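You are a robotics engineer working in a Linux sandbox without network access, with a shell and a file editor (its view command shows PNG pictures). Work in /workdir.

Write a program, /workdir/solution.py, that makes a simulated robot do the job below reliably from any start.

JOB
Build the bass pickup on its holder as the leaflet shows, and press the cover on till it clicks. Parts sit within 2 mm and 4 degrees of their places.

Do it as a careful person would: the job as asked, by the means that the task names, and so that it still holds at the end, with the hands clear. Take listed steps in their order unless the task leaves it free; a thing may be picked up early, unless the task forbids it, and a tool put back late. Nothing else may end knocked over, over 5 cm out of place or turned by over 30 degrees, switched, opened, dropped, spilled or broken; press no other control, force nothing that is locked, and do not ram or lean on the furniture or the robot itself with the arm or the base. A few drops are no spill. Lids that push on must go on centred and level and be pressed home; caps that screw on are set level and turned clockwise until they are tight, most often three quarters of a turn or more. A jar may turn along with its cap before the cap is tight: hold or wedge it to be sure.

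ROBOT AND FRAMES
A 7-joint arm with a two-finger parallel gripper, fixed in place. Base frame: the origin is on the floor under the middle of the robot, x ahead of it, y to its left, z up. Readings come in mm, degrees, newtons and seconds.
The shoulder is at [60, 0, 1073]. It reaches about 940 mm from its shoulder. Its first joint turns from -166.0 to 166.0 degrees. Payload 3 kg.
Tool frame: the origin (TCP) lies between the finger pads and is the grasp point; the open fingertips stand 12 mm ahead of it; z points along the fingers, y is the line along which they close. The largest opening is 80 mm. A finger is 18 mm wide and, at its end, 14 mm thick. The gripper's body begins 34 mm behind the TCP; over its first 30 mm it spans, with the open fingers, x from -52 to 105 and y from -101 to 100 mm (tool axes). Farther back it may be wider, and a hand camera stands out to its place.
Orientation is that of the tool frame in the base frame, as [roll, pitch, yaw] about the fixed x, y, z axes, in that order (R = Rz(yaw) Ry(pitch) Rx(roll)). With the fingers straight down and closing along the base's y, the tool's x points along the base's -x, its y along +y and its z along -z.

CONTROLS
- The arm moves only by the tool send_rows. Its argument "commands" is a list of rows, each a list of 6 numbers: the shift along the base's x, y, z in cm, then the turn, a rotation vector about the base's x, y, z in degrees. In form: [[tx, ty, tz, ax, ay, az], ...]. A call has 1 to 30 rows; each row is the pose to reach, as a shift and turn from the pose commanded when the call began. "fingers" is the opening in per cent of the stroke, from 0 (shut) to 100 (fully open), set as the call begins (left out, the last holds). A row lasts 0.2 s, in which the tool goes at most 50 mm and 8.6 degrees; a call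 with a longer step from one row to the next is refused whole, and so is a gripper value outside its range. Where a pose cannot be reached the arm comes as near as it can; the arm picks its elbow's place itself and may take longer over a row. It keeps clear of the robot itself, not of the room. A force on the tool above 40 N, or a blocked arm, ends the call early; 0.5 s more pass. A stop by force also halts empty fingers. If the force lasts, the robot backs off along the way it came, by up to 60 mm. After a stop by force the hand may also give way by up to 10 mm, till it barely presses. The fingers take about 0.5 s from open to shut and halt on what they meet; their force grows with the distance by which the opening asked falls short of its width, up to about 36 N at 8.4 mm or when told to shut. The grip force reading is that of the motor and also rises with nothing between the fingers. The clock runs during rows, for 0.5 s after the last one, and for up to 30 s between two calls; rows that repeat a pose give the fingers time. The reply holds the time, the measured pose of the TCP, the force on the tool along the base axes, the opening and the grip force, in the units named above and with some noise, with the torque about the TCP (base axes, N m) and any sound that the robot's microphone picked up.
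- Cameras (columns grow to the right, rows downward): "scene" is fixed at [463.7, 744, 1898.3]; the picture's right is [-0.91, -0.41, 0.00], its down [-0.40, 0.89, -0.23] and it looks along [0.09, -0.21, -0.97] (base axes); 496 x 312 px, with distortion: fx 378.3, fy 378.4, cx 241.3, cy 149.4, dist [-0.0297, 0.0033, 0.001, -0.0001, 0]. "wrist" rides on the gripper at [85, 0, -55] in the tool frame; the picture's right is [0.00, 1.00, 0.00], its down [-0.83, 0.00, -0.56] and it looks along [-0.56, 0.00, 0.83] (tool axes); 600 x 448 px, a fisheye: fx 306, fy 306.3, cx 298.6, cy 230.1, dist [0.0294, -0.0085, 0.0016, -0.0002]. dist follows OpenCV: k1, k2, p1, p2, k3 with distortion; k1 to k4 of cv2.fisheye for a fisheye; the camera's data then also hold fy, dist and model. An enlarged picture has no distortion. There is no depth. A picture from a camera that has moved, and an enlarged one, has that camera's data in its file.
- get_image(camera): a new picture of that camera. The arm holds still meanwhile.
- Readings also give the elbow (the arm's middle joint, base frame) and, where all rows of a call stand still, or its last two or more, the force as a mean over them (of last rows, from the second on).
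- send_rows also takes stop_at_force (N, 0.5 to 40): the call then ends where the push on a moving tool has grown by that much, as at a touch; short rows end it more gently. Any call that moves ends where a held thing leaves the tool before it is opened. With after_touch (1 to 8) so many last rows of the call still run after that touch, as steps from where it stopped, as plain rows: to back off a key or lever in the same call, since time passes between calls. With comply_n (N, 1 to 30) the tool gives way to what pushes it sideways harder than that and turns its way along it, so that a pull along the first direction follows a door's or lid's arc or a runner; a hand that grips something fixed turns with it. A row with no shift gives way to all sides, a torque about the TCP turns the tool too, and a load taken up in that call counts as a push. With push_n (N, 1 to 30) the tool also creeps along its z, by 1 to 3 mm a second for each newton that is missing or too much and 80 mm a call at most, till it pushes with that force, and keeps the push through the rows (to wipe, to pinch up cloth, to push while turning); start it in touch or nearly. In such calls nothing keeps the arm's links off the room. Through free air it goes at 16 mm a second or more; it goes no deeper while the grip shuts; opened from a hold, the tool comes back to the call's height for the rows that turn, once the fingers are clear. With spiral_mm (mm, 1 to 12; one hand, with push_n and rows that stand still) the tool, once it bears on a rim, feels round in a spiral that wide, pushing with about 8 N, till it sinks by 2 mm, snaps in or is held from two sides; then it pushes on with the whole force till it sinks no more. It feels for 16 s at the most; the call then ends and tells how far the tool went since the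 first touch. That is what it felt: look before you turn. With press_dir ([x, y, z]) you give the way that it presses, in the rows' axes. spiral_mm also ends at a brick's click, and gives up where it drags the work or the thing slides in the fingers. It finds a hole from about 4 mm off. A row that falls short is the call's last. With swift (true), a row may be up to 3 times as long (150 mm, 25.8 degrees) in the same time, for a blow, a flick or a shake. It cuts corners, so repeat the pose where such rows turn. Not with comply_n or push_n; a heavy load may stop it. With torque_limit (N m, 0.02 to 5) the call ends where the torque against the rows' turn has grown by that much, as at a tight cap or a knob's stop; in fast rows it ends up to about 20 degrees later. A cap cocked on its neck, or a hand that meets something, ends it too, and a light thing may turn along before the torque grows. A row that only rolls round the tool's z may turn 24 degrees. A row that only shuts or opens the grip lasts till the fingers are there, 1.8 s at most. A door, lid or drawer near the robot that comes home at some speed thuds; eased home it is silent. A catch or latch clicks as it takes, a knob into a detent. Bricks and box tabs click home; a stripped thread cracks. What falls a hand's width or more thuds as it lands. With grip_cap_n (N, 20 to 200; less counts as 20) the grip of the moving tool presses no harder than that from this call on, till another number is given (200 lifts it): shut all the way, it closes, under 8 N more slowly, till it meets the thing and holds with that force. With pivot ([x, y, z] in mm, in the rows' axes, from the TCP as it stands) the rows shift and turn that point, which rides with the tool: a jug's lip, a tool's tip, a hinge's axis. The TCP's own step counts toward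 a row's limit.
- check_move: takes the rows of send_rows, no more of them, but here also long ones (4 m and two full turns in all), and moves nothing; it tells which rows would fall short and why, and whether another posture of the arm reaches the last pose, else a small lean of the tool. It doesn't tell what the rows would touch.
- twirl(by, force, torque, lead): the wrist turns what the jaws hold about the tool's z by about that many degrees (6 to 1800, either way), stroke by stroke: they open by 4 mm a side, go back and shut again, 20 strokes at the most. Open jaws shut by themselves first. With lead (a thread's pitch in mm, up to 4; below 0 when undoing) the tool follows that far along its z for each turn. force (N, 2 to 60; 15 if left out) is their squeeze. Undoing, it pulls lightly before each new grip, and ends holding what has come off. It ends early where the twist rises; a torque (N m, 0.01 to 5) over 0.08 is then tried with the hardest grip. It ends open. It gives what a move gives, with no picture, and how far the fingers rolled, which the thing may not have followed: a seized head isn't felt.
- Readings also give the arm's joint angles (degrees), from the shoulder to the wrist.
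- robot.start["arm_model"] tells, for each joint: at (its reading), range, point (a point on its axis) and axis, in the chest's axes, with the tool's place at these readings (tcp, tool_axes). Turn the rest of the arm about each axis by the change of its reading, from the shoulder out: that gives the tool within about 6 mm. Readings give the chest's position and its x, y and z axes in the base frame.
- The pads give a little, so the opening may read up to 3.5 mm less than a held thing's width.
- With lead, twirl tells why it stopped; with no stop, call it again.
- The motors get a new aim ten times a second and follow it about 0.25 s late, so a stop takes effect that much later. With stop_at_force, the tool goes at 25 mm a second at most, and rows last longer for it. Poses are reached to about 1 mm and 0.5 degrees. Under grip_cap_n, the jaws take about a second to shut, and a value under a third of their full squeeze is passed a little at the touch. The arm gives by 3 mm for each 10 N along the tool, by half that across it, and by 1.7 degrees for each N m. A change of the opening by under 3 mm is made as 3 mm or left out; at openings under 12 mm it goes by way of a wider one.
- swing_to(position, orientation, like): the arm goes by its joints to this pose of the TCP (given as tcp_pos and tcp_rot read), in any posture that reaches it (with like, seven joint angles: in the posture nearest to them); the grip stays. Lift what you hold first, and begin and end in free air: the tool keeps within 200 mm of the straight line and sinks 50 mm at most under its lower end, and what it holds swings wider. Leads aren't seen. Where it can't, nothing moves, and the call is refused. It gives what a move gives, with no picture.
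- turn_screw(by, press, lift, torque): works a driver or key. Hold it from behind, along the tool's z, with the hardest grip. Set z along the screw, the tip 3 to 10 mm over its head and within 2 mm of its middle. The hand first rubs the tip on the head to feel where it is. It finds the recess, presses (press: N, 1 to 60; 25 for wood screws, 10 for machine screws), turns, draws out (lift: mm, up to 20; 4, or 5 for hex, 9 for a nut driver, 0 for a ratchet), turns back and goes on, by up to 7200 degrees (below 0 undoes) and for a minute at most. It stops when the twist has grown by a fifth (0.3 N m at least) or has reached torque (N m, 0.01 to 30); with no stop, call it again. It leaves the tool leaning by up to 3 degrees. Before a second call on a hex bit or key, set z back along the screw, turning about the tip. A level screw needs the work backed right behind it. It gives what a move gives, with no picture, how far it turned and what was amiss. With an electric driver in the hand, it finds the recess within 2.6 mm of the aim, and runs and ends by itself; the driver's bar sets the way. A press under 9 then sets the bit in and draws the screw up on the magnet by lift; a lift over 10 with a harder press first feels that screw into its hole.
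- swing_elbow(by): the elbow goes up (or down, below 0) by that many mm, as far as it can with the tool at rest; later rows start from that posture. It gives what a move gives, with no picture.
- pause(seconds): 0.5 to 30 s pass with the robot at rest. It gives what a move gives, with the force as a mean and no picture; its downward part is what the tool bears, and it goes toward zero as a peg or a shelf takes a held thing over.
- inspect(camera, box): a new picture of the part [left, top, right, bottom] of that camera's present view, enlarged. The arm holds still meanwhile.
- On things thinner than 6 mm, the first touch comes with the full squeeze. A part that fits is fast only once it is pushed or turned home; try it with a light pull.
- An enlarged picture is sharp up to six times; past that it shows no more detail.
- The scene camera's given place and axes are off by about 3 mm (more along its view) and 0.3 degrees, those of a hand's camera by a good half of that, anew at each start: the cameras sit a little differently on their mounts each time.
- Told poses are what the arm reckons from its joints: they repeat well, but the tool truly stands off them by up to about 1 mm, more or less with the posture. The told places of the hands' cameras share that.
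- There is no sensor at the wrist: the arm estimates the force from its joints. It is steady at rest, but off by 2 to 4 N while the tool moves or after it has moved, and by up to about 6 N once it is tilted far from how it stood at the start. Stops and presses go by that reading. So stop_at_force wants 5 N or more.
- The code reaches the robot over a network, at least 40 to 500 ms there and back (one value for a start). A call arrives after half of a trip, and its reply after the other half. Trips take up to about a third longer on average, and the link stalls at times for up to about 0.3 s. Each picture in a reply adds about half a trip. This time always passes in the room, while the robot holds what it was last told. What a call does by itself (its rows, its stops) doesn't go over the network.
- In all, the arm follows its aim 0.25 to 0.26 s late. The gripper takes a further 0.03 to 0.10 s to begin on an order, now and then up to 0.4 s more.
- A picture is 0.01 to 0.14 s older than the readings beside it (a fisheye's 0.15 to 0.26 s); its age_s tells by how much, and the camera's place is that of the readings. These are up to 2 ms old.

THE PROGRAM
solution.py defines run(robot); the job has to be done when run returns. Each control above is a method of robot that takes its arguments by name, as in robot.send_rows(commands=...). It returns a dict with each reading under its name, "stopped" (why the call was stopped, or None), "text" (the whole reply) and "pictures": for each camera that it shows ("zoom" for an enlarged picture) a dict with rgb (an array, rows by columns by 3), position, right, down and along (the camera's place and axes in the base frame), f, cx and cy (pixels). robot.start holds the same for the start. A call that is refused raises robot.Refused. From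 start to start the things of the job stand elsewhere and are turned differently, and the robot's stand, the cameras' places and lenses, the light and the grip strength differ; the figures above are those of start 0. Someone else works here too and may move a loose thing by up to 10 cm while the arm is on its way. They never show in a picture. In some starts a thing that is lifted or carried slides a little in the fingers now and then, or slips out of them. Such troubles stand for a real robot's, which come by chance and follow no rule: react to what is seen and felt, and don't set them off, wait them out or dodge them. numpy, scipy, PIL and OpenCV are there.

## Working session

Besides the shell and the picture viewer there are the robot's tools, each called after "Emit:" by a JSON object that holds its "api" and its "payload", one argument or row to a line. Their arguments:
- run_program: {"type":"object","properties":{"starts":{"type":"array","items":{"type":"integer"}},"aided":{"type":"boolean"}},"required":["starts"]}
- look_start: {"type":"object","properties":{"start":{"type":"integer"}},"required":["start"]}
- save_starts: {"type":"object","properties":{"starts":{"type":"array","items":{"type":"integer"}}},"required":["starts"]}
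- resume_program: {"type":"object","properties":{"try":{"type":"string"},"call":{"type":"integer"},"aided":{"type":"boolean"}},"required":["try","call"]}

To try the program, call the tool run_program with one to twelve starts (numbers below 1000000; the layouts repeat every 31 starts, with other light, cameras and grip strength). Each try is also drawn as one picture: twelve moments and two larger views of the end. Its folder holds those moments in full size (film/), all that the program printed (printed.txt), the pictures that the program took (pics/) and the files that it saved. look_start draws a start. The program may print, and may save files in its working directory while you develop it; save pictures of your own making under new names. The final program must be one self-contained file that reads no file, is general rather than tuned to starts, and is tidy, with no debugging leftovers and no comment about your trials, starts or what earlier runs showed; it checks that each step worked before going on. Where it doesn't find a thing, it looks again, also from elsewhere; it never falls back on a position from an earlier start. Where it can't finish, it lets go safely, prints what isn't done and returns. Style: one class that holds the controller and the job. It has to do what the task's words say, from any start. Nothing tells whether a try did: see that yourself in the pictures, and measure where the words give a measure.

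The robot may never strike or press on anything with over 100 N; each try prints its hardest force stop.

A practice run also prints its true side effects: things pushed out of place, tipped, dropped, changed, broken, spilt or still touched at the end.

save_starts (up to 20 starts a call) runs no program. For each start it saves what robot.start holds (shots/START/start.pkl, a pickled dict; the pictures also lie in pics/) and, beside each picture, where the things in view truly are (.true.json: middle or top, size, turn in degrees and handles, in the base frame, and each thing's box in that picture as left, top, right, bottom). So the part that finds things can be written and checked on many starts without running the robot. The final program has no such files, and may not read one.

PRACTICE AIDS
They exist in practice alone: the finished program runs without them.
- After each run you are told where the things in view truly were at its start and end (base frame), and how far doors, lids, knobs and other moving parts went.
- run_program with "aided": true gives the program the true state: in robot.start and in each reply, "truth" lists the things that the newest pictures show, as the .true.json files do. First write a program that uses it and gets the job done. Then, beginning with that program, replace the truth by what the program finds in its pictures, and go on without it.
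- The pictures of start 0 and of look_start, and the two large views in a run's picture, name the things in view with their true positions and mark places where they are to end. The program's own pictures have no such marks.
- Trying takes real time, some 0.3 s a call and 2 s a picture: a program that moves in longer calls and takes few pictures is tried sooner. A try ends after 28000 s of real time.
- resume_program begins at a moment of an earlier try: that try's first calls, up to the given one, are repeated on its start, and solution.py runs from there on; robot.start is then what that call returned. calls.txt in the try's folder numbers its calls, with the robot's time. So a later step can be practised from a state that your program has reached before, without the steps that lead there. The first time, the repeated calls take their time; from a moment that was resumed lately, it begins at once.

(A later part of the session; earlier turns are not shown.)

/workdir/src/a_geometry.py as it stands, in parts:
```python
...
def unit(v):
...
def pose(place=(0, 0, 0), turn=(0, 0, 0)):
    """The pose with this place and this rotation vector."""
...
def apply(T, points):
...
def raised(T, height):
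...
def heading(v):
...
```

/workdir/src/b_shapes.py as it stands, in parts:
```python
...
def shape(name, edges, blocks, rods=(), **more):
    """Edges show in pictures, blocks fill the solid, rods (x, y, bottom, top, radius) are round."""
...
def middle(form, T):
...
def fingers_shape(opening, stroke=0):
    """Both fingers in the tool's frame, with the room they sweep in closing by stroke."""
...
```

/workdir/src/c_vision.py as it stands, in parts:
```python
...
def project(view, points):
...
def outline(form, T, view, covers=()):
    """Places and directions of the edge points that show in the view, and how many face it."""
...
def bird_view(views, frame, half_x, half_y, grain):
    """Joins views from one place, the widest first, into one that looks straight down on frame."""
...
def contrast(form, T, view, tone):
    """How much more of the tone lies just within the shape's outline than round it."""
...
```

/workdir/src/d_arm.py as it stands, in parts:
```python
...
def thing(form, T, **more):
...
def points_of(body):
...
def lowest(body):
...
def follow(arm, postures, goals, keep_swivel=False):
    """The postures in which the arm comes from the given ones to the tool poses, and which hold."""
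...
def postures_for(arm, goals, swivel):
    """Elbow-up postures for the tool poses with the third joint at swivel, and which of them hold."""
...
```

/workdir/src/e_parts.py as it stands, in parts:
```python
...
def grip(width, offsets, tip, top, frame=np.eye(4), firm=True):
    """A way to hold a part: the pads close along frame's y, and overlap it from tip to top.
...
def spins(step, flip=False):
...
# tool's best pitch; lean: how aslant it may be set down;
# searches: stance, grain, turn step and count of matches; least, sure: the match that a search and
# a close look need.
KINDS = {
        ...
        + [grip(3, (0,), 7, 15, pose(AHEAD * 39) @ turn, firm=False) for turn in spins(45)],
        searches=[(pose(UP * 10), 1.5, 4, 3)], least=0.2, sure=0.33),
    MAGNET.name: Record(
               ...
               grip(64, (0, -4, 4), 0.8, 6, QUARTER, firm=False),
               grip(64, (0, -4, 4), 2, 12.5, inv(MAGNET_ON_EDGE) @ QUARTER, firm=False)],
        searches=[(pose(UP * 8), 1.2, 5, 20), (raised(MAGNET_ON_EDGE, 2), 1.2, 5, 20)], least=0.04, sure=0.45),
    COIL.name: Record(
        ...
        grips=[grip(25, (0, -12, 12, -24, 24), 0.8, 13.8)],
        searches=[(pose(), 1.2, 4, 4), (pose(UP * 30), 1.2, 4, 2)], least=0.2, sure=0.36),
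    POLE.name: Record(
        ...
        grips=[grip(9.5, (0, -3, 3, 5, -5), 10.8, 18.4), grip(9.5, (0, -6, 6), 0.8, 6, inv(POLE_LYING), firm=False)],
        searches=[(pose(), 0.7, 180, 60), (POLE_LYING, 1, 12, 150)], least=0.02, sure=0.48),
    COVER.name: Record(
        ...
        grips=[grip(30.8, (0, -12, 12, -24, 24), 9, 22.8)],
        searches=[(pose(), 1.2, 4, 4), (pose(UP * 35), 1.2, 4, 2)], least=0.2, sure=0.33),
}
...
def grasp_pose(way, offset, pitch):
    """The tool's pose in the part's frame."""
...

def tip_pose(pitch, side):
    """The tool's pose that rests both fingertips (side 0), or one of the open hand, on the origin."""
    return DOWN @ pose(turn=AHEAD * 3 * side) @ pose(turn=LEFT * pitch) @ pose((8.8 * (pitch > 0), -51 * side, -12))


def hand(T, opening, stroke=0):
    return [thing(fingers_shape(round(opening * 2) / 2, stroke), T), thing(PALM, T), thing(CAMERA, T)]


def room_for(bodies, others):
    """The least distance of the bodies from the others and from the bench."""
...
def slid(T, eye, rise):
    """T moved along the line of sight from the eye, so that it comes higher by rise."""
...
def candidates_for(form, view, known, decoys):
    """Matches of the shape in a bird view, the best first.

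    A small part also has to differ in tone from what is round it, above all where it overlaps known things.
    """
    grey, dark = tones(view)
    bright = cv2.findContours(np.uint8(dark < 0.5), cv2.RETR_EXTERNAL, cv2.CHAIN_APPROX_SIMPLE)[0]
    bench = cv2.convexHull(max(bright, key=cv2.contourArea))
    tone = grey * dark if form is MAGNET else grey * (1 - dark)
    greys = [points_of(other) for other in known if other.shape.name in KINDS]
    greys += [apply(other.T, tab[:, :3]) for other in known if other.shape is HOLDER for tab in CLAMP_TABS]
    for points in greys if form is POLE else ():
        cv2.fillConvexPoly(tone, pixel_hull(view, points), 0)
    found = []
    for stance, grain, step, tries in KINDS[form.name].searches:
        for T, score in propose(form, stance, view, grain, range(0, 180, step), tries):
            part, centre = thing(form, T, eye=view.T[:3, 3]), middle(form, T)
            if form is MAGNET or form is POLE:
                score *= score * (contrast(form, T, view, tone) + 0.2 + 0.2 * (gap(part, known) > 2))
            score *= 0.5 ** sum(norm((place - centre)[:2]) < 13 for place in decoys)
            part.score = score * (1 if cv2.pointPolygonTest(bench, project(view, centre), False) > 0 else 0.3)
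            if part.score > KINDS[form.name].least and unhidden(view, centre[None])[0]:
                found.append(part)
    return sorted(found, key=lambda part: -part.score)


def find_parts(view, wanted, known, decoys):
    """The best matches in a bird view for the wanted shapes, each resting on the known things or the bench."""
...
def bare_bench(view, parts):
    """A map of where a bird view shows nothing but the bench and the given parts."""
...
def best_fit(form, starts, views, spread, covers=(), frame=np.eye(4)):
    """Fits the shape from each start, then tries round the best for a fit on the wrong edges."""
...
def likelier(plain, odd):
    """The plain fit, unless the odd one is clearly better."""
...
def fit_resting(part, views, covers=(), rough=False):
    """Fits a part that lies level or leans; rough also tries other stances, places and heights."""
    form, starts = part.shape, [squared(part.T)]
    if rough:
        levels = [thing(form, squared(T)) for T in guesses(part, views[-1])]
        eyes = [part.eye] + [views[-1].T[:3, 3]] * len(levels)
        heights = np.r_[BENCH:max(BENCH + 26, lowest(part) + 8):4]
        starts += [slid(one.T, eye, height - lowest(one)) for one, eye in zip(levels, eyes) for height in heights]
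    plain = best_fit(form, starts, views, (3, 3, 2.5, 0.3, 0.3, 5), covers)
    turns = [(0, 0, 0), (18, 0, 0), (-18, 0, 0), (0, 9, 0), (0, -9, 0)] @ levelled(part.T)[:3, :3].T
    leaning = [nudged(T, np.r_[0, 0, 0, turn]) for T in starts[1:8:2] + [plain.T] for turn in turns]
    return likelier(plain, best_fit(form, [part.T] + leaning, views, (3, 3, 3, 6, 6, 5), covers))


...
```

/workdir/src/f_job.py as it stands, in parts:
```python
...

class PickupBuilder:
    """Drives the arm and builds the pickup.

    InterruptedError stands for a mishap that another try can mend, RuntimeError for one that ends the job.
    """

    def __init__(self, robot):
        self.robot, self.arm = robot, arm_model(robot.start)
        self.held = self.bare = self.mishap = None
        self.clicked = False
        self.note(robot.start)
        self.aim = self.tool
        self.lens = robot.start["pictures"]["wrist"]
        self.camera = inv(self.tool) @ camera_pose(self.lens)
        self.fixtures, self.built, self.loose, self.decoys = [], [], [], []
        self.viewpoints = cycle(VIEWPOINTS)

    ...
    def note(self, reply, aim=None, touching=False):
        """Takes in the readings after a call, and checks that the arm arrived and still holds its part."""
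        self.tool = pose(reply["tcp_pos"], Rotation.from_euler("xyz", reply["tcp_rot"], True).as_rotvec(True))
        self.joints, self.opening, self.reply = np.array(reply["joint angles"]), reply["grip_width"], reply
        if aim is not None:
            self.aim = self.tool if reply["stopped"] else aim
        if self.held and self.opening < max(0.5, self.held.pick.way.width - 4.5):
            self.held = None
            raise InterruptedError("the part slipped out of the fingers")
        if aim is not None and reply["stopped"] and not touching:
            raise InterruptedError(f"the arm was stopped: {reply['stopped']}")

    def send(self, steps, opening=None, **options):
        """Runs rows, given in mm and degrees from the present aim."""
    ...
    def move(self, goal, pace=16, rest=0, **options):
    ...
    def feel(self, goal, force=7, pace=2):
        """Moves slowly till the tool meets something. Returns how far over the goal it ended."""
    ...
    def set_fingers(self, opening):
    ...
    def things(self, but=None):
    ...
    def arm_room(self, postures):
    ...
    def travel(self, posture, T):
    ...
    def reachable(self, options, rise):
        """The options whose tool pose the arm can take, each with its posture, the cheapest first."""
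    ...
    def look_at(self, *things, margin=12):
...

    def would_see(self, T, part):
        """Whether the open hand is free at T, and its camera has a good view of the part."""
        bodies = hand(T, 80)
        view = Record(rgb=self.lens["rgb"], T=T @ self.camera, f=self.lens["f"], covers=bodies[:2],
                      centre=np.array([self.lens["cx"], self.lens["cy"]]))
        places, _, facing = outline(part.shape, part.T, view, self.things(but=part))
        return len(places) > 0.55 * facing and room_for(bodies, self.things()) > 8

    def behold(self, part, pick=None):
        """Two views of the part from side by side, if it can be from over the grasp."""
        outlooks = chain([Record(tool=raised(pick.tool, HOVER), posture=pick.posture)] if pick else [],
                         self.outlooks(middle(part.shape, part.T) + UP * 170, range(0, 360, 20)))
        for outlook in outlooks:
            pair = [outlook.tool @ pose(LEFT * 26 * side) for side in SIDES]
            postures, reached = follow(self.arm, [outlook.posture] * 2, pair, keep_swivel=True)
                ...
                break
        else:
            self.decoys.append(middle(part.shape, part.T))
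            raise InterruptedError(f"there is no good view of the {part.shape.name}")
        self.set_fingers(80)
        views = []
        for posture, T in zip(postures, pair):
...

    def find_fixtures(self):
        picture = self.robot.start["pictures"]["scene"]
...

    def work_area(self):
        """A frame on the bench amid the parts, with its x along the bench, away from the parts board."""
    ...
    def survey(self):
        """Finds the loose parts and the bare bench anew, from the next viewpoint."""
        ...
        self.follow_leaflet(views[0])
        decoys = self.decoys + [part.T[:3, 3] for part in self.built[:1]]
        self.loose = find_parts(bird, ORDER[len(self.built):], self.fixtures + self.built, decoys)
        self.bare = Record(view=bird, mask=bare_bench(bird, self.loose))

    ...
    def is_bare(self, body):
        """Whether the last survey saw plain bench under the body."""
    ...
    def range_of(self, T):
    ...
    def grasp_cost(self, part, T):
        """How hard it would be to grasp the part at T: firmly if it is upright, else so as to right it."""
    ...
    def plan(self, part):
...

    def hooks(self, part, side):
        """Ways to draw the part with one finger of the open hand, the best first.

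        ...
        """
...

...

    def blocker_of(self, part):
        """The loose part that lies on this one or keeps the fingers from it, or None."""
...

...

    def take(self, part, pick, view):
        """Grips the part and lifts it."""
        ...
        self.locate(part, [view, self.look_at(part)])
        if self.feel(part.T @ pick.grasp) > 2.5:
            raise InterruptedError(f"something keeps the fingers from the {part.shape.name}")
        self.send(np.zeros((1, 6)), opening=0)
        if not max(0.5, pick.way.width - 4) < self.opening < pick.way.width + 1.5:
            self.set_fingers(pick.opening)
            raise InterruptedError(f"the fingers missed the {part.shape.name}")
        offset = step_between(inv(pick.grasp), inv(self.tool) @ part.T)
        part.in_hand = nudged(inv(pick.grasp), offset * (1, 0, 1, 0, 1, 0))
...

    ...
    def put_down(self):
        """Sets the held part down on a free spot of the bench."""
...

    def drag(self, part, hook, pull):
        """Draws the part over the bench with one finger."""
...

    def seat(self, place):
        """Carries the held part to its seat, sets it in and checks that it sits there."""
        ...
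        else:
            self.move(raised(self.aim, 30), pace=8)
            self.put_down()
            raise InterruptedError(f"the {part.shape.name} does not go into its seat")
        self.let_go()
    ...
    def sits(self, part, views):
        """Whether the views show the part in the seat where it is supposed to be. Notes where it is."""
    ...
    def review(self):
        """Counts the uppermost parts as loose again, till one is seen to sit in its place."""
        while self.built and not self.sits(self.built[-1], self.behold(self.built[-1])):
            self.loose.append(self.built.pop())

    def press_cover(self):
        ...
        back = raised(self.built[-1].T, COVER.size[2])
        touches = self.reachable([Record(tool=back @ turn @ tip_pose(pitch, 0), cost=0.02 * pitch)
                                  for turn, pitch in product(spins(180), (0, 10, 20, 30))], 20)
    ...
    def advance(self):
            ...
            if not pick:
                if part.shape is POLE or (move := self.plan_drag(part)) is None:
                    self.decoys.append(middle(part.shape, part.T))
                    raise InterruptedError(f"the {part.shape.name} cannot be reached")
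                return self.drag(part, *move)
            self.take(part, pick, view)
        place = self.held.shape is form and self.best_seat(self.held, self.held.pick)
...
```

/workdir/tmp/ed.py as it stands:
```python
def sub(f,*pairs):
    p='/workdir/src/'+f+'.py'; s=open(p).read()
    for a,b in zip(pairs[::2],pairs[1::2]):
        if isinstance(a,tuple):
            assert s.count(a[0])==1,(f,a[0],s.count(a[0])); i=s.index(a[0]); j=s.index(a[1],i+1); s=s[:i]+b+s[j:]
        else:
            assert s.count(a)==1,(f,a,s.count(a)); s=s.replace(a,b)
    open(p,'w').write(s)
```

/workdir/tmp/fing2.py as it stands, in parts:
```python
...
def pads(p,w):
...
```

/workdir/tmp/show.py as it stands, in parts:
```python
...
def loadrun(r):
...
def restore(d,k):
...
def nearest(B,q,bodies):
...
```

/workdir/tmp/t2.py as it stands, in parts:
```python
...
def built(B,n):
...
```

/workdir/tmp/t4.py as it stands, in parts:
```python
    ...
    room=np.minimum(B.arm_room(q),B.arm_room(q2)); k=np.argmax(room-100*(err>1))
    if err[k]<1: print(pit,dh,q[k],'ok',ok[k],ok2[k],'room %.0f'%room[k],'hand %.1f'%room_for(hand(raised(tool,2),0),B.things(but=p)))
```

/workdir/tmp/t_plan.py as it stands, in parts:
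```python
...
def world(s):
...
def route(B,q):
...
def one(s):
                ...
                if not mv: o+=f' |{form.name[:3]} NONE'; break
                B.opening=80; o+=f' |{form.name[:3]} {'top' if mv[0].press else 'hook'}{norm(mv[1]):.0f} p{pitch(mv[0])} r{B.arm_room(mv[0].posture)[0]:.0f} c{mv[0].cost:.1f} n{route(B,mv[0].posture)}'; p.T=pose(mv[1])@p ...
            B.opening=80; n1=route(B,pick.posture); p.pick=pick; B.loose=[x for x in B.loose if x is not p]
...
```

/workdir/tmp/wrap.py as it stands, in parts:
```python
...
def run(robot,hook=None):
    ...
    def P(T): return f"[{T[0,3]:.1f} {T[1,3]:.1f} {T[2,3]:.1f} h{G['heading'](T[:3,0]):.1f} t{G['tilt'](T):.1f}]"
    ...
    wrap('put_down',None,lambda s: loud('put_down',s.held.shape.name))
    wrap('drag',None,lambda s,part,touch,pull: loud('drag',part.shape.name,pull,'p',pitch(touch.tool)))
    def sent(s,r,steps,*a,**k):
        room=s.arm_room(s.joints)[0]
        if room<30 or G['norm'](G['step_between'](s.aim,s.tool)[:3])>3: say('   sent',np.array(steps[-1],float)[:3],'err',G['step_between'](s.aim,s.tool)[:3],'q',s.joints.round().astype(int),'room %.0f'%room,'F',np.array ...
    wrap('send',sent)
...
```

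View /workdir/tmp/a.png

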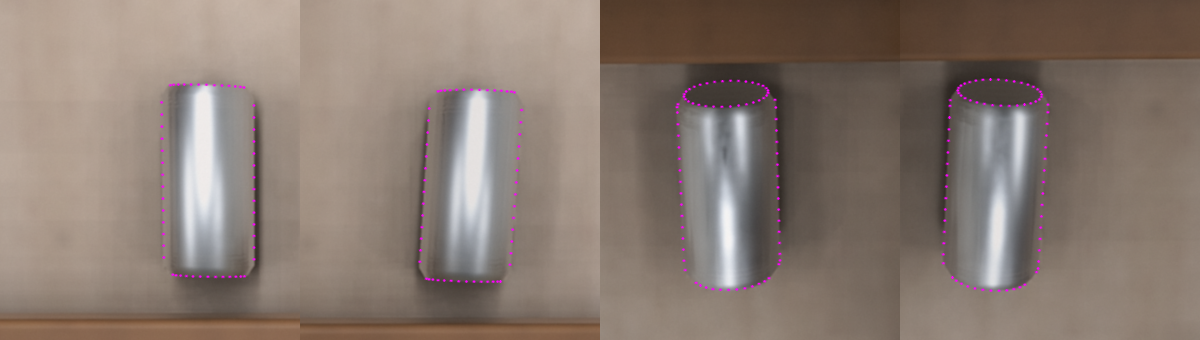

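```bash
cd /workdir/tmp; python - <<'E'
from ed import sub
sub('f_job',
('PULLS = ','class PickupBuilder'),'''PULLS = [pose(turn=UP * angle)[:3, 0] * length for angle in range(0, 360, 24) for length in (30, 60, 95, 130)]


''',
('    def hooks(','    def blocker_of('),'''    def pinches(self, part):
        """Ways to pinch the part where it lies, even near an end or askew, the best first.

        A part that is pinched askew may turn till it is square with the pads.
        """
        frame = pose((*middle(part.shape, part.T)[:2], BENCH), UP * heading(part.T[:3, 0]))
        points, options = apply(inv(frame), points_of(part)), []
        length, width = points[:, :2].max(0)
        for share, skew in product((0, -0.4, 0.4, -0.72, 0.72), (0, -15, 15, -30, 30, -42, 42)):
            top = points[abs(points[:, 0] - share * length) < 6, 2].max()
            spot = frame @ pose(AHEAD * share * length)
            squared_up = spot @ pose(turn=UP * skew) @ inv(spot) @ part.T
            opening = min(80, 2 * width / np.cos(np.radians(skew)) + 0.55 * abs(skew) + 12)
            for turn, pitch in product((0, 180), (0, 20, 35, 47, 55, 62, 69)):
                way = grip(2 * width, (0,), max(top - 10, 1), top, pose(turn=UP * (skew + turn)))
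                options.append(Record(tool=spot @ grasp_pose(way, 0, pitch), T=squared_up, opening=opening,
                                      cost=0.02 * pitch + 0.04 * abs(skew) + abs(share)))
        return (pinch for pinch in self.reachable(options, 20)
                if room_for(hand(pinch.tool, pinch.opening), self.things()) > 0.9)

    def plan_drag(self, part):
        """A pinch and a pull that bring the part within the hand's reach, or nearer to it."""
        others, pinches, drags = self.things(but=part), list(islice(self.pinches(part), 30)), []
        for pull in PULLS if pinches else ():
            if self.slides(part, part.T, pull) and (pinch := self.pinch_for(part, pull, pinches)):
                body = thing(part.shape, pose(pull) @ pinch.T)
                cost = 0.3 * pinch.cost + 0.02 * self.range_of(body.T) - 0.05 * gap(body, others, 30)
                drags.append(Record(pinch=pinch, pull=pull, T=body.T, cost=cost))
        drags = sorted(drags, key=lambda drag: drag.cost)[:16]
        return min(drags, key=lambda drag: drag.cost + self.grasp_cost(part, drag.T), default=None)

    def slides(self, part, T, pull):
        """Whether the part could slide from T by the pull, and come to lie on bare bench."""
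        others = self.things(but=part)
        least = min(6, gap(thing(part.shape, raised(part.T, 2)), others) - 1)
        path = [thing(part.shape, pose(pull * share + UP * 2) @ T) for share in np.linspace(0, 1, 11)]
        return self.is_bare(path[-1]) and all(gap(body, others) > least for body in path)

    def pinch_for(self, part, pull, pinches):
        """The first of the pinches from which arm and hand can make the pull, or None."""
        paths = np.array([[pose(pull * share) @ pinch.tool for share in np.linspace(0.2, 1, 5)] for pinch in pinches])
        starts = np.repeat([pinch.posture for pinch in pinches], 5, 0)
        postures, reached = follow(self.arm, starts, np.concatenate(paths))
        clear = (reached & (self.arm_room(postures) > 4)).reshape(-1, 5).all(1)
        others = self.things(but=part)
        return next((pinch for pinch, path, usable in zip(pinches, paths, clear)
                     if usable and all(room_for(hand(T, pinch.opening), others) > 0.9 for T in path)
                     and self.slides(part, pinch.T, pull)), None)

''',
('    def drag(','    def seat('),'''    def drag(self, part, pinch, pull):
        """Pinches the part and slides it over the bench."""
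        self.travel(pinch.posture, raised(pinch.tool, 20))
        self.set_fingers(pinch.opening)
        self.clasp(part, pinch.tool, (1, pinch.opening - 3))
        self.feel(pose(pull + UP) @ self.aim, force=18, pace=5)
        self.set_fingers(pinch.opening)
        self.move(raised(self.aim, 25), pace=6)
        self.viewpoints = cycle(VIEWPOINTS)
        self.survey()

''',
'''        if self.feel(part.T @ pick.grasp) > 2.5:
            raise InterruptedError(f"something keeps the fingers from the {part.shape.name}")
        self.send(np.zeros((1, 6)), opening=0)
        if not max(0.5, pick.way.width - 4) < self.opening < pick.way.width + 1.5:
            self.set_fingers(pick.opening)
            raise InterruptedError(f"the fingers missed the {part.shape.name}")
''','''        self.clasp(part, part.T @ pick.grasp, (max(0.5, pick.way.width - 4), pick.way.width + 1.5))
''',
'''    def take(''','''    def clasp(self, part, T, widths):
        """Lowers the open fingers round the part, shuts them and checks that they stop between the widths."""
        if self.feel(T) > 2.5:
            raise InterruptedError(f"something keeps the fingers from the {part.shape.name}")
        opening = self.opening
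        self.send(np.zeros((1, 6)), opening=0)
        if not widths[0] < self.opening < widths[1]:
            self.set_fingers(opening)
            raise InterruptedError(f"the fingers missed the {part.shape.name}")

    def take(''',
'''                if part.shape is POLE or (move := self.plan_drag(part)) is None:
                    self.decoys.append(middle(part.shape, part.T))
                    raise InterruptedError(f"the {part.shape.name} cannot be reached")
                return self.drag(part, *move)
''','''                if part.shape is POLE or (drag := self.plan_drag(part)) is None:
                    self.decoys.append(middle(part.shape, part.T))
                    raise InterruptedError(f"the {part.shape.name} cannot be reached")
                return self.drag(part, drag.pinch, drag.pull)
''',
('    def behold(','    def find_fixtures('),'''    def stereo_pairs(self, part, pick):
        """Pairs of (posture, tool pose) side by side over the part, first over the grasp if there is one."""
        outlooks = chain([Record(tool=raised(pick.tool, HOVER), posture=pick.posture)] if pick else [],
                         self.outlooks(middle(part.shape, part.T) + UP * 170, range(0, 360, 20)))
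        for outlook in outlooks:
            tools = [outlook.tool @ pose(LEFT * 26 * side) for side in SIDES]
            postures, reached = follow(self.arm, [outlook.posture] * 2, tools, keep_swivel=True)
            rooms = [room_for(hand(T, 80), self.things()) for T in tools]
            if reached.all() and min(*self.arm_room(postures), *rooms) > 7:
                yield list(zip(postures, tools))

    def behold(self, part, pick=None):
        """Takes two views of the part, from the first pair of places that shows it well, else from the best."""
        pair = max(islice(self.stereo_pairs(part, pick), 20), default=None,
                   key=lambda pair: min(0.6, *(self.share_seen(T, part) for _, T in pair)))
        if pair is None:
            raise InterruptedError(f"the camera cannot be brought over the {part.shape.name}")
        self.set_fingers(80)
        views = []
        for posture, T in pair:
            self.travel(posture, T)
            views.append(self.look_at(part, margin=35))
        return views

''',
('    def would_see(','    def stereo_pairs('),'''    def share_seen(self, T, part):
        """How much of the part's outline the camera would see with the open hand at T."""
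        view = Record(rgb=self.lens["rgb"], T=T @ self.camera, f=self.lens["f"], covers=hand(T, 80)[:2],
                      centre=np.array([self.lens["cx"], self.lens["cy"]]))
        places, _, facing = outline(part.shape, part.T, view, self.things(but=part))
        return len(places) / facing

''',
'''            self.decoys.append(middle(part.shape, part.T))
            raise InterruptedError(f"the {part.shape.name} is not where it was")
''','''            self.decoys.append(middle(part.shape, part.T))
            self.loose = [other for other in self.loose if other is not part]
            raise InterruptedError(f"the {part.shape.name} is not where it was")
''',
'''        self.clicked = False
''','''        self.clicked = self.shaken = False
''',
'''            self.held = None
            raise InterruptedError("the part slipped out of the fingers")
        if aim is not None and reply["stopped"] and not touching:
''','''            self.held, self.shaken = None, True
            raise InterruptedError("the part slipped out of the fingers")
        if aim is not None and reply["stopped"] and not touching:
            self.shaken = True
''',
'''            self.move(raised(self.aim, 30), pace=8)
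            self.put_down()
''','''            self.shaken = True
            self.move(raised(self.aim, 30), pace=8)
            self.put_down()
''',
'''        """Counts the uppermost parts as loose again, till one is seen to sit in its place."""
        while self.built and not self.sits(self.built[-1], self.behold(self.built[-1])):
            self.loose.append(self.built.pop())
''','''        """After a knock, counts the uppermost parts as loose again, till one is seen to sit in its place."""
        while self.shaken and self.built and not self.sits(self.built[-1], self.behold(self.built[-1])):
            self.loose.append(self.built.pop())
        self.shaken = False
''',
'''        decoys = self.decoys + [part.T[:3, 3] for part in self.built[:1]]
        self.loose = find_parts(bird, ORDER[len(self.built):], self.fixtures + self.built, decoys)
''','''        self.loose = find_parts(bird, ORDER[len(self.built):], self.fixtures + self.built, self.decoys)
''',
'''back @ turn @ tip_pose(pitch, 0)''','''back @ turn @ tip_pose(pitch)''')
sub('e_parts',
('def tip_pose(','def hand('),'''def tip_pose(pitch):
    """The tool's pose that rests the fingertips on the origin."""
    return DOWN @ pose(turn=LEFT * pitch) @ pose((8.8 * (pitch > 0), 0, -12))


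''',
'''               grip(64, (0, -4, 4), 2, 12.5, inv(MAGNET_ON_EDGE) @ QUARTER, firm=False)],
''','''               grip(64, (0, -4, 4), 2, 12.5, inv(MAGNET_ON_EDGE) @ QUARTER, firm=False),
               grip(6, (0, -12, 12, -24, 24), 3, 12.5, inv(MAGNET_ON_EDGE), firm=False)],
''',
('''            if form is MAGNET or form is POLE:
                score *= score''','            if part.score >'),'''            part.score = score ** 2 * 0.65 ** sum(norm((place - centre)[:2]) < 13 for place in decoys)
            if form is MAGNET or form is POLE:
                part.score *= contrast(form, T, view, tone) + 0.2 + 0.2 * (gap(part, known) > 2)
            elif gap(part, [other for other in known if other.shape.name in KINDS]) < -2:
                part.score *= 0.6
            if cv2.pointPolygonTest(bench, project(view, centre), False) < 0:
                part.score *= 0.3
''',
'''            if part.score > KINDS[form.name].least and unhidden''','''            if part.score > 0.025 and unhidden''',
'3)], least=0.2, sure=0.33','3)], sure=0.33','least=0.04, ','','least=0.2, sure=0.36','sure=0.36','least=0.02, ','','2)], least=0.2, sure=0.33','2)], sure=0.3',
'''least, sure: the match that a search and
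# a close look need.''','''sure: the score that a close look needs.''',
'''        starts += [slid(one.T, eye, height - lowest(one)) for one, eye in zip(levels, eyes) for height in heights]
''','''        starts += [slid(one.T, eye, height - lowest(one)) for one, eye in zip(levels, eyes) for height in heights]
        starts += [pose((x, y, 0)) @ starts[0] for x, y in product(np.linspace(-7.5, 7.5, 7), repeat=2)]
''',
'''    return likelier(plain, best_fit(form, [part.T] + leaning, views, (3, 3, 3, 6, 6, 5), covers))
''','''    result = likelier(plain, best_fit(form, [part.T] + leaning, views, (3, 3, 3, 6, 6, 5), covers))
    result.score = max(fit(form, result.T, [view], (1.2, 0.8, 0.5), np.full(6, 0.6), covers)[1] for view in views)
    return result
''',
'''    """Fits a part that lies level or leans; rough also tries other stances, places and heights."""
''','''    """Fits a part that lies level or leans; rough also tries other stances, places and heights.

    The score is that of the view that agrees best.
    """
''')
s=open('t_plan.py').read()
a=s.index("                B.opening=80; o+=f' |{form.name[:3]} {'top'"); b=s.index("\n",a)
s=s[:a]+"                P=mv.pinch; B.opening=80; o+=f' |{form.name[:3]} pull{norm(mv.pull):.0f} p{pitch(P)} o{P.opening:.0f} r{B.arm_room(P.posture)[0]:.0f} c{P.cost:.1f} n{route(B,P.posture)}'; p.T=mv.T; continue"+s[b:]
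open('t_plan.py','w').write(s)
s=open('wrap.py').read()
s=s.replace("'p',pitch(touch.tool)))","'p',pitch(touch.tool),'o',round(touch.opening)))")
open('wrap.py','w').write(s)
E
ls loose13.pkl; cat > t7.py <<'E'
from t_plan import *
from show import loadrun,restore
import re
def bare(B,d,view,run,before):
    k=[int(m) for t,m in re.findall(r'(\d+) survey v(\d+)',open(f'../runs/{run}/log.txt').read()) if int(t)<=before][-1]
    b=bird_view([view(k+j) for j in range(4)],B.work_area(),330,180,.5); B.bare=Record(view=b,mask=bare_bench(b,B.loose))
def state(run,k):
    d,view=loadrun(run); B=restore(d,k); bare(B,d,view,run,d['states'][k]['time']+1); B.opening=80; return B
def drag(a):
    run,k,name=a.split(':'); B=state(run,int(k)); p=[p for p in B.loose if p.shape.name==name][0]; t=time.process_time()
    pick=B.plan(p); mv=B.plan_drag(p); P=mv and mv.pinch
    return a,pick and (pick.way.width,pitch(pick),round(pick.cost,1)),mv and f'pull{mv.pull.round()} p{pitch(P)} o{P.opening:.0f} r{B.arm_room(P.posture)[0]:.0f} c{P.cost:.1f} n{route(B,P.posture)} g{B.grasp_cost(p,mv.T):.1f}',round(time.process_time()-t)
if __name__=='__main__':
    for o in Pool(2).imap(drag,sys.argv[1:]): print(*o,flush=True)
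E
grep -B1 -m1 'drag cover' ../runs/024_start106/log.txt | head -1; python t7.py 024_start99:29:cover 024_start121:4:magnet
```

```text
393 plan st16 cover None
024_start99:29:cover None None 1
024_start121:4:magnet None None 3ls: cannot access 'loose13.pkl': No such file or directory
```

```bash
cd /workdir/tmp; cat > t8.py <<'E'
from t7 import *
from show import nearest
run,k,name=sys.argv[1].split(':'); B=state(run,int(k)); p=[p for p in B.loose if p.shape.name==name][0]
print(middle(p.shape,p.T).round(),heading(p.T[:3,0]),B.range_of(p.T))
R=B.reachable
def spy(options,rise):
    G=np.array([o.tool for o in options]); goals,sw=np.repeat(G,len(SWIVELS),0),np.tile(SWIVELS,len(G))
    q,ok=postures_for(B.arm,goals,sw); room=B.arm_room(q); print('options',len(G),'ik',ok.sum())
    idx=np.where(ok)[0]; idx=idx[np.argsort(-room[idx])][:6]
    for i in idx:
        o=options[i//len(SWIVELS)]; print(' room %.0f'%room[i],q[i].round(),'p',pitch(o),'o',round(o.opening or 0),nearest(B,q[i],B.things()),'hand %.1f'%room_for(hand(o.tool,o.opening or 40),B.things()))
    r=R(options,rise); print('reachable',len(r)); return r
B.reachable=spy
print(len(list(B.pinches(p))))
E
python t8.py 024_start99:29:cover; python t8.py 024_start121:4:magnet; python t8.py 024_start106:16:cover
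```

```text
[600. 689. 910.] 137.40512323588817 875.4262170616158
options 490 ik 546
 room -31 [11. 84. 68. 65.  1. 22. 97.] p 69 o 77 leaflet ball12 link4 -31 at [ 485.  316. 1083.] hand -10.7
 room -36 [ 17.  86.  68.  45.  -8.  47. 100.] p 62 o 64 leaflet ball12 link4 -36 at [ 495.  319. 1088.] hand -2.3
 room -36 [  87.   89.  -78.   49.   34.   44. -117.] p 55 o 77 leaflet ball3 link2 -36 at [ 169.  310. 1115.] hand 4.9
 room -36 [16. 87. 68. 47.  2. 45. 92.] p 69 o 64 leaflet ball13 link4 -36 at [ 518.  349. 1096.] hand -10.7
 room -36 [17. 86. 68. 48.  2. 44. 92.] p 69 o 64 leaflet ball11 link4 -36 at [ 488.  277. 1057.] hand -10.7
 room -36 [18. 74. 55. 64. 30. 23. 83.] p 69 o 77 leaflet ball12 link4 -36 at [ 478.  345. 1120.] hand -10.7
reachable 0
0
[375. 528. 905.] 87.0647046360157 613.8380741127258
options 490 ik 4170
 room 50 [122.  61. -78. 108.  65.  71.  73.] p 0 o 43 leaflet ball24 link6 57 at [ 344.  503. 1042.] hand -7.5
 room 50 [109.  70. -78.  84.  59.  99. -28.] p 20 o 36 baseplate ball25 link6 52 at [ 400.  579. 1036.] hand -8.9
 room 50 [124.  75. -87. 107.  77.  83.  82.] p 0 o 36 leaflet ball24 link6 63 at [ 340.  510. 1042.] hand -8.6
 room 50 [122.  61. -78. 108.  65.  71.  85.] p 0 o 36 leaflet ball24 link6 63 at [ 340.  510. 1042.] hand -8.6
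 room 50 [118.  48. -68. 109.  52.  61.  91.] p 0 o 36 leaflet ball24 link6 63 at [ 340.  510. 1042.] hand -8.6
 room 50 [109.  37. -55. 110.  38.  53.  98.] p 0 o 36 leaflet ball24 link6 63 at [ 340.  510. 1042.] hand -8.6
reachable 224
5
[622. 698. 911.] 23.883992976706043 895.6284091268502
options 490 ik 810
 room -9 [  94.   88.  -78.   65.   75.   33. -169.] p 47 o 43 pole piece ball18 link4 -9 at [ 386.  612. 1001.] hand 6.1
 room -10 [  92.   88.  -78.   59.   54.   40. -140.] p 47 o 52 leaflet ball3 link2 -10 at [ 142.  317. 1125.] hand 7.2
 room -12 [ 95.  88. -78.  73. 145.  44. 104.] p 62 o 77 leaflet ball10 link4 -12 at [ 197.  445. 1054.] hand -1.1
 room -14 [  93.   81.  -68.   66.   62.   27. -166.] p 47 o 43 leaflet ball3 link2 -14 at [ 144.  313. 1143.] hand 6.1
 room -14 [ 93.  80. -68.  73. 152.  40.  87.] p 69 o 77 leaflet ball3 link2 -14 at [ 145.  311. 1150.] hand -9.5
 room -15 [ 93.  83. -68.  67. 151.  23.  96.] p 69 o 64 coil ball24 link6 -15 at [487. 609. 971.] hand -9.5
reachable 0
0
```

```bash
cd /workdir/tmp; python - <<'E'
from show import *
d,view=loadrun('024_start106'); last=None
for k,v in enumerate(d['views']):
    c=[(t['centre'],t.get('turn_deg',t.get('yaw'))) for t in v['truth'] or [] if t['name']=='leaflet']
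    if c and c!=last: print(k,v['time'],c,end='; '); last=c
print([t for t in d['views'][3]['truth'] if t['name']=='leaflet'], d['states'][0]['fixtures'][2][1].round(2)[:3].tolist())
E
awk '$1>=393 && $1<=436' ../runs/024_start106/log.txt | grep -E 'swing|sent' | sed 's/  */ /g' | cut -c1-130
```

```text
16 117.5 [([407.0, 370.0, 1033.0], 179.0)]; 69 589.3 [([410.0, 370.0, 1033.0], 179.0)]; 75 651.6 [([411.0, 370.0, 1033.0], 179.0)]; 87 770.6 [([413.0, 370.0, 1033.0], 179.0)]; 93 829.3 [([414.0, 370.0, 1033.0], 179.0)]; 99 890.7 [([417.0, 370.0, 1033.0], 180.0)]; 105 950.4 [([418.0, 370.0, 1033.0], 180.0)]; [] [[-1.0, -0.01, 0.02, 407.65], [0.02, -0.5, 0.87, 468.14], [-0.0, 0.87, 0.5, 900.08]]
410 swing [530.1 579.1 960.5 h26.7 t167.5] [ 57 39 -5 81 -9 55 -148] off [-0. 1.] room [45. 44.]
412 swing [531.3 490.7 1050.0 h5.2 t146.7] [ 102 36 -60 98 -2 54 -129] off [-0. 1.] room [50. 50.]
415 swing [569.9 659.9 954.2 h-2.9 t132.9] [ 95 89 -87 59 50 57 -127] off [-0. -0.] room [12. 12.]
418 sent [ 0. 0. -20.] err [-0.2 0.1 -0.3] q [ 94 87 -80 59 42 54 -124] room 3 F [-0.2 -1.3 1.4]
419 sent [ -3.5 -24.7 0. ] err [ 0.3 0.4 -0. ] q [ 100 85 -79 70 43 49 -127] room 7 F [ 0.6 -0.7 -1.5]
421 sent [ 0. 0. 25.] err [ 0.3 0.3 -0.2] q [ 100 83 -80 70 42 50 -128] room 25 F [-0.4 -2.1 -2.1]
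424 swing [492.6 540.8 1179.1 h-2.7 t132.9] [ 122 39 -80 97 -3 49 -120] off [ 1. -2.] room [50. 50.]
429 swing [430.9 554.7 1270.1 h74.9 t160.0] [ 7 14 55 84 -7 69 -194] off [-2. 3.] room [50. 50.]
```

```bash
cd /workdir/tmp; cat > t9.py <<'E'
from t7 import *
from show import nearest
import collections
SW=np.arange(-92,93,4.)
def best(B,G,hands,ok_hand):
    G=np.array(G); keep=[i for i in range(len(G)) if ok_hand(i)]
    if not keep: return 'nohand'
    G=G[keep]; goals,sw=np.repeat(G,len(SW),0),np.tile(SW,len(G))
    q,ok=postures_for(B.arm,goals,sw); ok&=abs(sw)<=81
    if not ok.any(): return 'noik'
    room=np.where(ok,B.arm_room(q),-99); i=room.argmax()
    return f'{room[i]:3.0f} s{sw[i]:.0f} {hands[keep[i//len(SW)]]} {nearest(B,q[i],B.things())[:4]}'
def one(s):
    B=state('024_start106',0) if s==13 else world(s); o=''
    p=[x for x in B.loose if x.shape is COVER][0]; fr=pose((*p.T[:2,3],BENCH),UP*heading(p.T[:3,0]))
    rad=heading(p.T[:3,3]-B.arm.points[0]); o+=f'{s} r{B.range_of(p.T):.0f} axis{(heading(p.T[:3,0])-rad+90)%180-90:.0f}'
    for stage in ('empty','full'):
        if stage=='full':
            H=B.fixtures[0].T; B.loose=[p]; B.built=[thing(PLATE,raised(H,22)),thing(COIL,raised(H,30))]+[thing(POLE,H@pose((x,0,30))) for x in POLE_PLACES]
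        near=lambda T: T[:2,2]@unit((p.T[:3,3]-B.arm.points[0])[:2])>0.2
        G,N,O=[],[],[]
        for share,skew,turn,pitch in product((-.8,.8,-.4,.4),(0,-20,20,-42,42),(0,180),(28,36,43,50,57,64)):
            T=fr@pose(AHEAD*share*46)@grasp_pose(grip(30.8,(0,),15,23.4,pose(turn=UP*(skew+turn))),0,pitch)
            if near(T): G.append(T); N.append(f'k{skew},p{pitch}'); O.append(min(80,30.8/np.cos(np.radians(skew))+.55*abs(skew)+12))
        o+=f'\n  {stage} pinch '+best(B,G,N,lambda i:room_for(hand(G[i],O[i]),B.things())>.9)
        for fingers in ((0,),(1,-1)):
            G,N,O=[],[],[]
            for turn in spins(180):
                side=fr@turn
                if B.range_of(side@pose(AHEAD*10))<B.range_of(side): continue
            for t90 in (90,270):
                side=fr@pose(turn=UP*t90)
                if B.range_of(side@pose(AHEAD*10))<B.range_of(side): continue
                for yaw,pitch,f,off in product(range(0,360,12),(20,35,43,50,57,64),fingers,(0,)):
                    op=80 if f else 0
                    st=pose(turn=UP*yaw)@DOWN@pose(turn=AHEAD*3*f)@pose(turn=LEFT*pitch)@pose((8.8,-51*f,-12))
                    P=apply(st,fingers_shape(op).edges[:,:3]); tip=P[(P[:,2]<5)&(norm(P,axis=1)<40)]
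                    T=side@pose((15.4+1.5-tip[:,0].min(),off-tip[:,1].mean(),18.4))@st
                    if near(T): G.append(T); N.append(f'y{yaw},p{pitch}'); O.append(op)
            o+=f' | hook{len(fingers)} '+best(B,G,N,lambda i:room_for(hand(G[i],O[i]),B.things())>.5)
    return o
if __name__=='__main__':
    for o in Pool(2).imap(one,list(map(int,sys.argv[1:]))): print(o,flush=True)
E
time python t9.py 6 13 7 11 12 14 25 27 29
```

```text
6 r877 axis86
  empty pinch -29 s-80 k42,p57 leaf | hook1 -35 s-80 y348,p50 leaf | hook2 -17 s-80 y324,p50 leaf
  full pinch -29 s-80 k42,p57 leaf | hook1 -35 s-80 y348,p50 leaf | hook2 -20 s-80 y336,p50 leaf
13 r896 axis-27
  empty pinch   2 s-72 k0,p50 leaf | hook1 -32 s-64 y276,p57 leaf | hook2 -18 s-76 y324,p64 leaf
  full pinch   1 s-80 k0,p43 leaf | hook1 -35 s-60 y288,p57 leaf | hook2 -18 s-76 y324,p64 leaf
7 r569 axis-52
  empty pinch  49 s-80 k0,p28 leaf | hook1  50 s-80 y12,p20 leaf | hook2  50 s-80 y0,p20 leaf
  full pinch  49 s-80 k0,p28 pole | hook1  50 s-80 y12,p20 leaf | hook2  50 s-80 y0,p20 leaf
11 r882 axis82
  empty pinch -25 s-80 k-42,p57 leaf | hook1 -19 s-80 y348,p50 leaf | hook2  10 s-76 y36,p57 leaf
  full pinch -25 s-80 k-42,p57 leaf | hook1 -19 s-80 y348,p50 leaf | hook2  10 s-76 y36,p57 leaf
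12 r832 axis85
  empty pinch  23 s-80 k42,p43 hold | hook1  10 s-80 y336,p50 hold | hook2  27 s-76 y24,p57 leaf
  full pinch  10 s-80 k42,p43 coil | hook1  10 s-76 y12,p64 leaf | hook2  27 s-76 y24,p57 leaf
14 r833 axis50
  empty pinch  12 s-4 k-42,p50 leaf | hook1  10 s-76 y12,p50 hold | hook2  21 s-76 y60,p57 leaf
  full pinch  12 s-4 k-42,p50 leaf | hook1   9 s-80 y12,p43 leaf | hook2  21 s-76 y60,p57 coil
25 r806 axis-7
  empty pinch  20 s-72 k-42,p28 leaf | hook1  23 s-68 y228,p43 leaf | hook2  30 s-68 y216,p35 leaf
  full pinch  20 s-72 k-42,p28 leaf | hook1  21 s-68 y252,p35 leaf | hook2  30 s-68 y216,p35 leaf
27 r928 axis-75
  empty pinch noik | hook1 noik | hook2 noik
  full pinch noik | hook1 noik | hook2 noik
29 r817 axis86
  empty pinch  50 s-76 k-42,p36 leaf | hook1  50 s-80 y36,p43 cove | hook2  50 s-64 y0,p20 leaf
  full pinch  50 s-76 k-42,p36 leaf | hook1  50 s-80 y36,p43 cove | hook2  50 s-64 y0,p20 leaf
real	0m17.900s
user	0m33.073s
sys	0m0.666s
```

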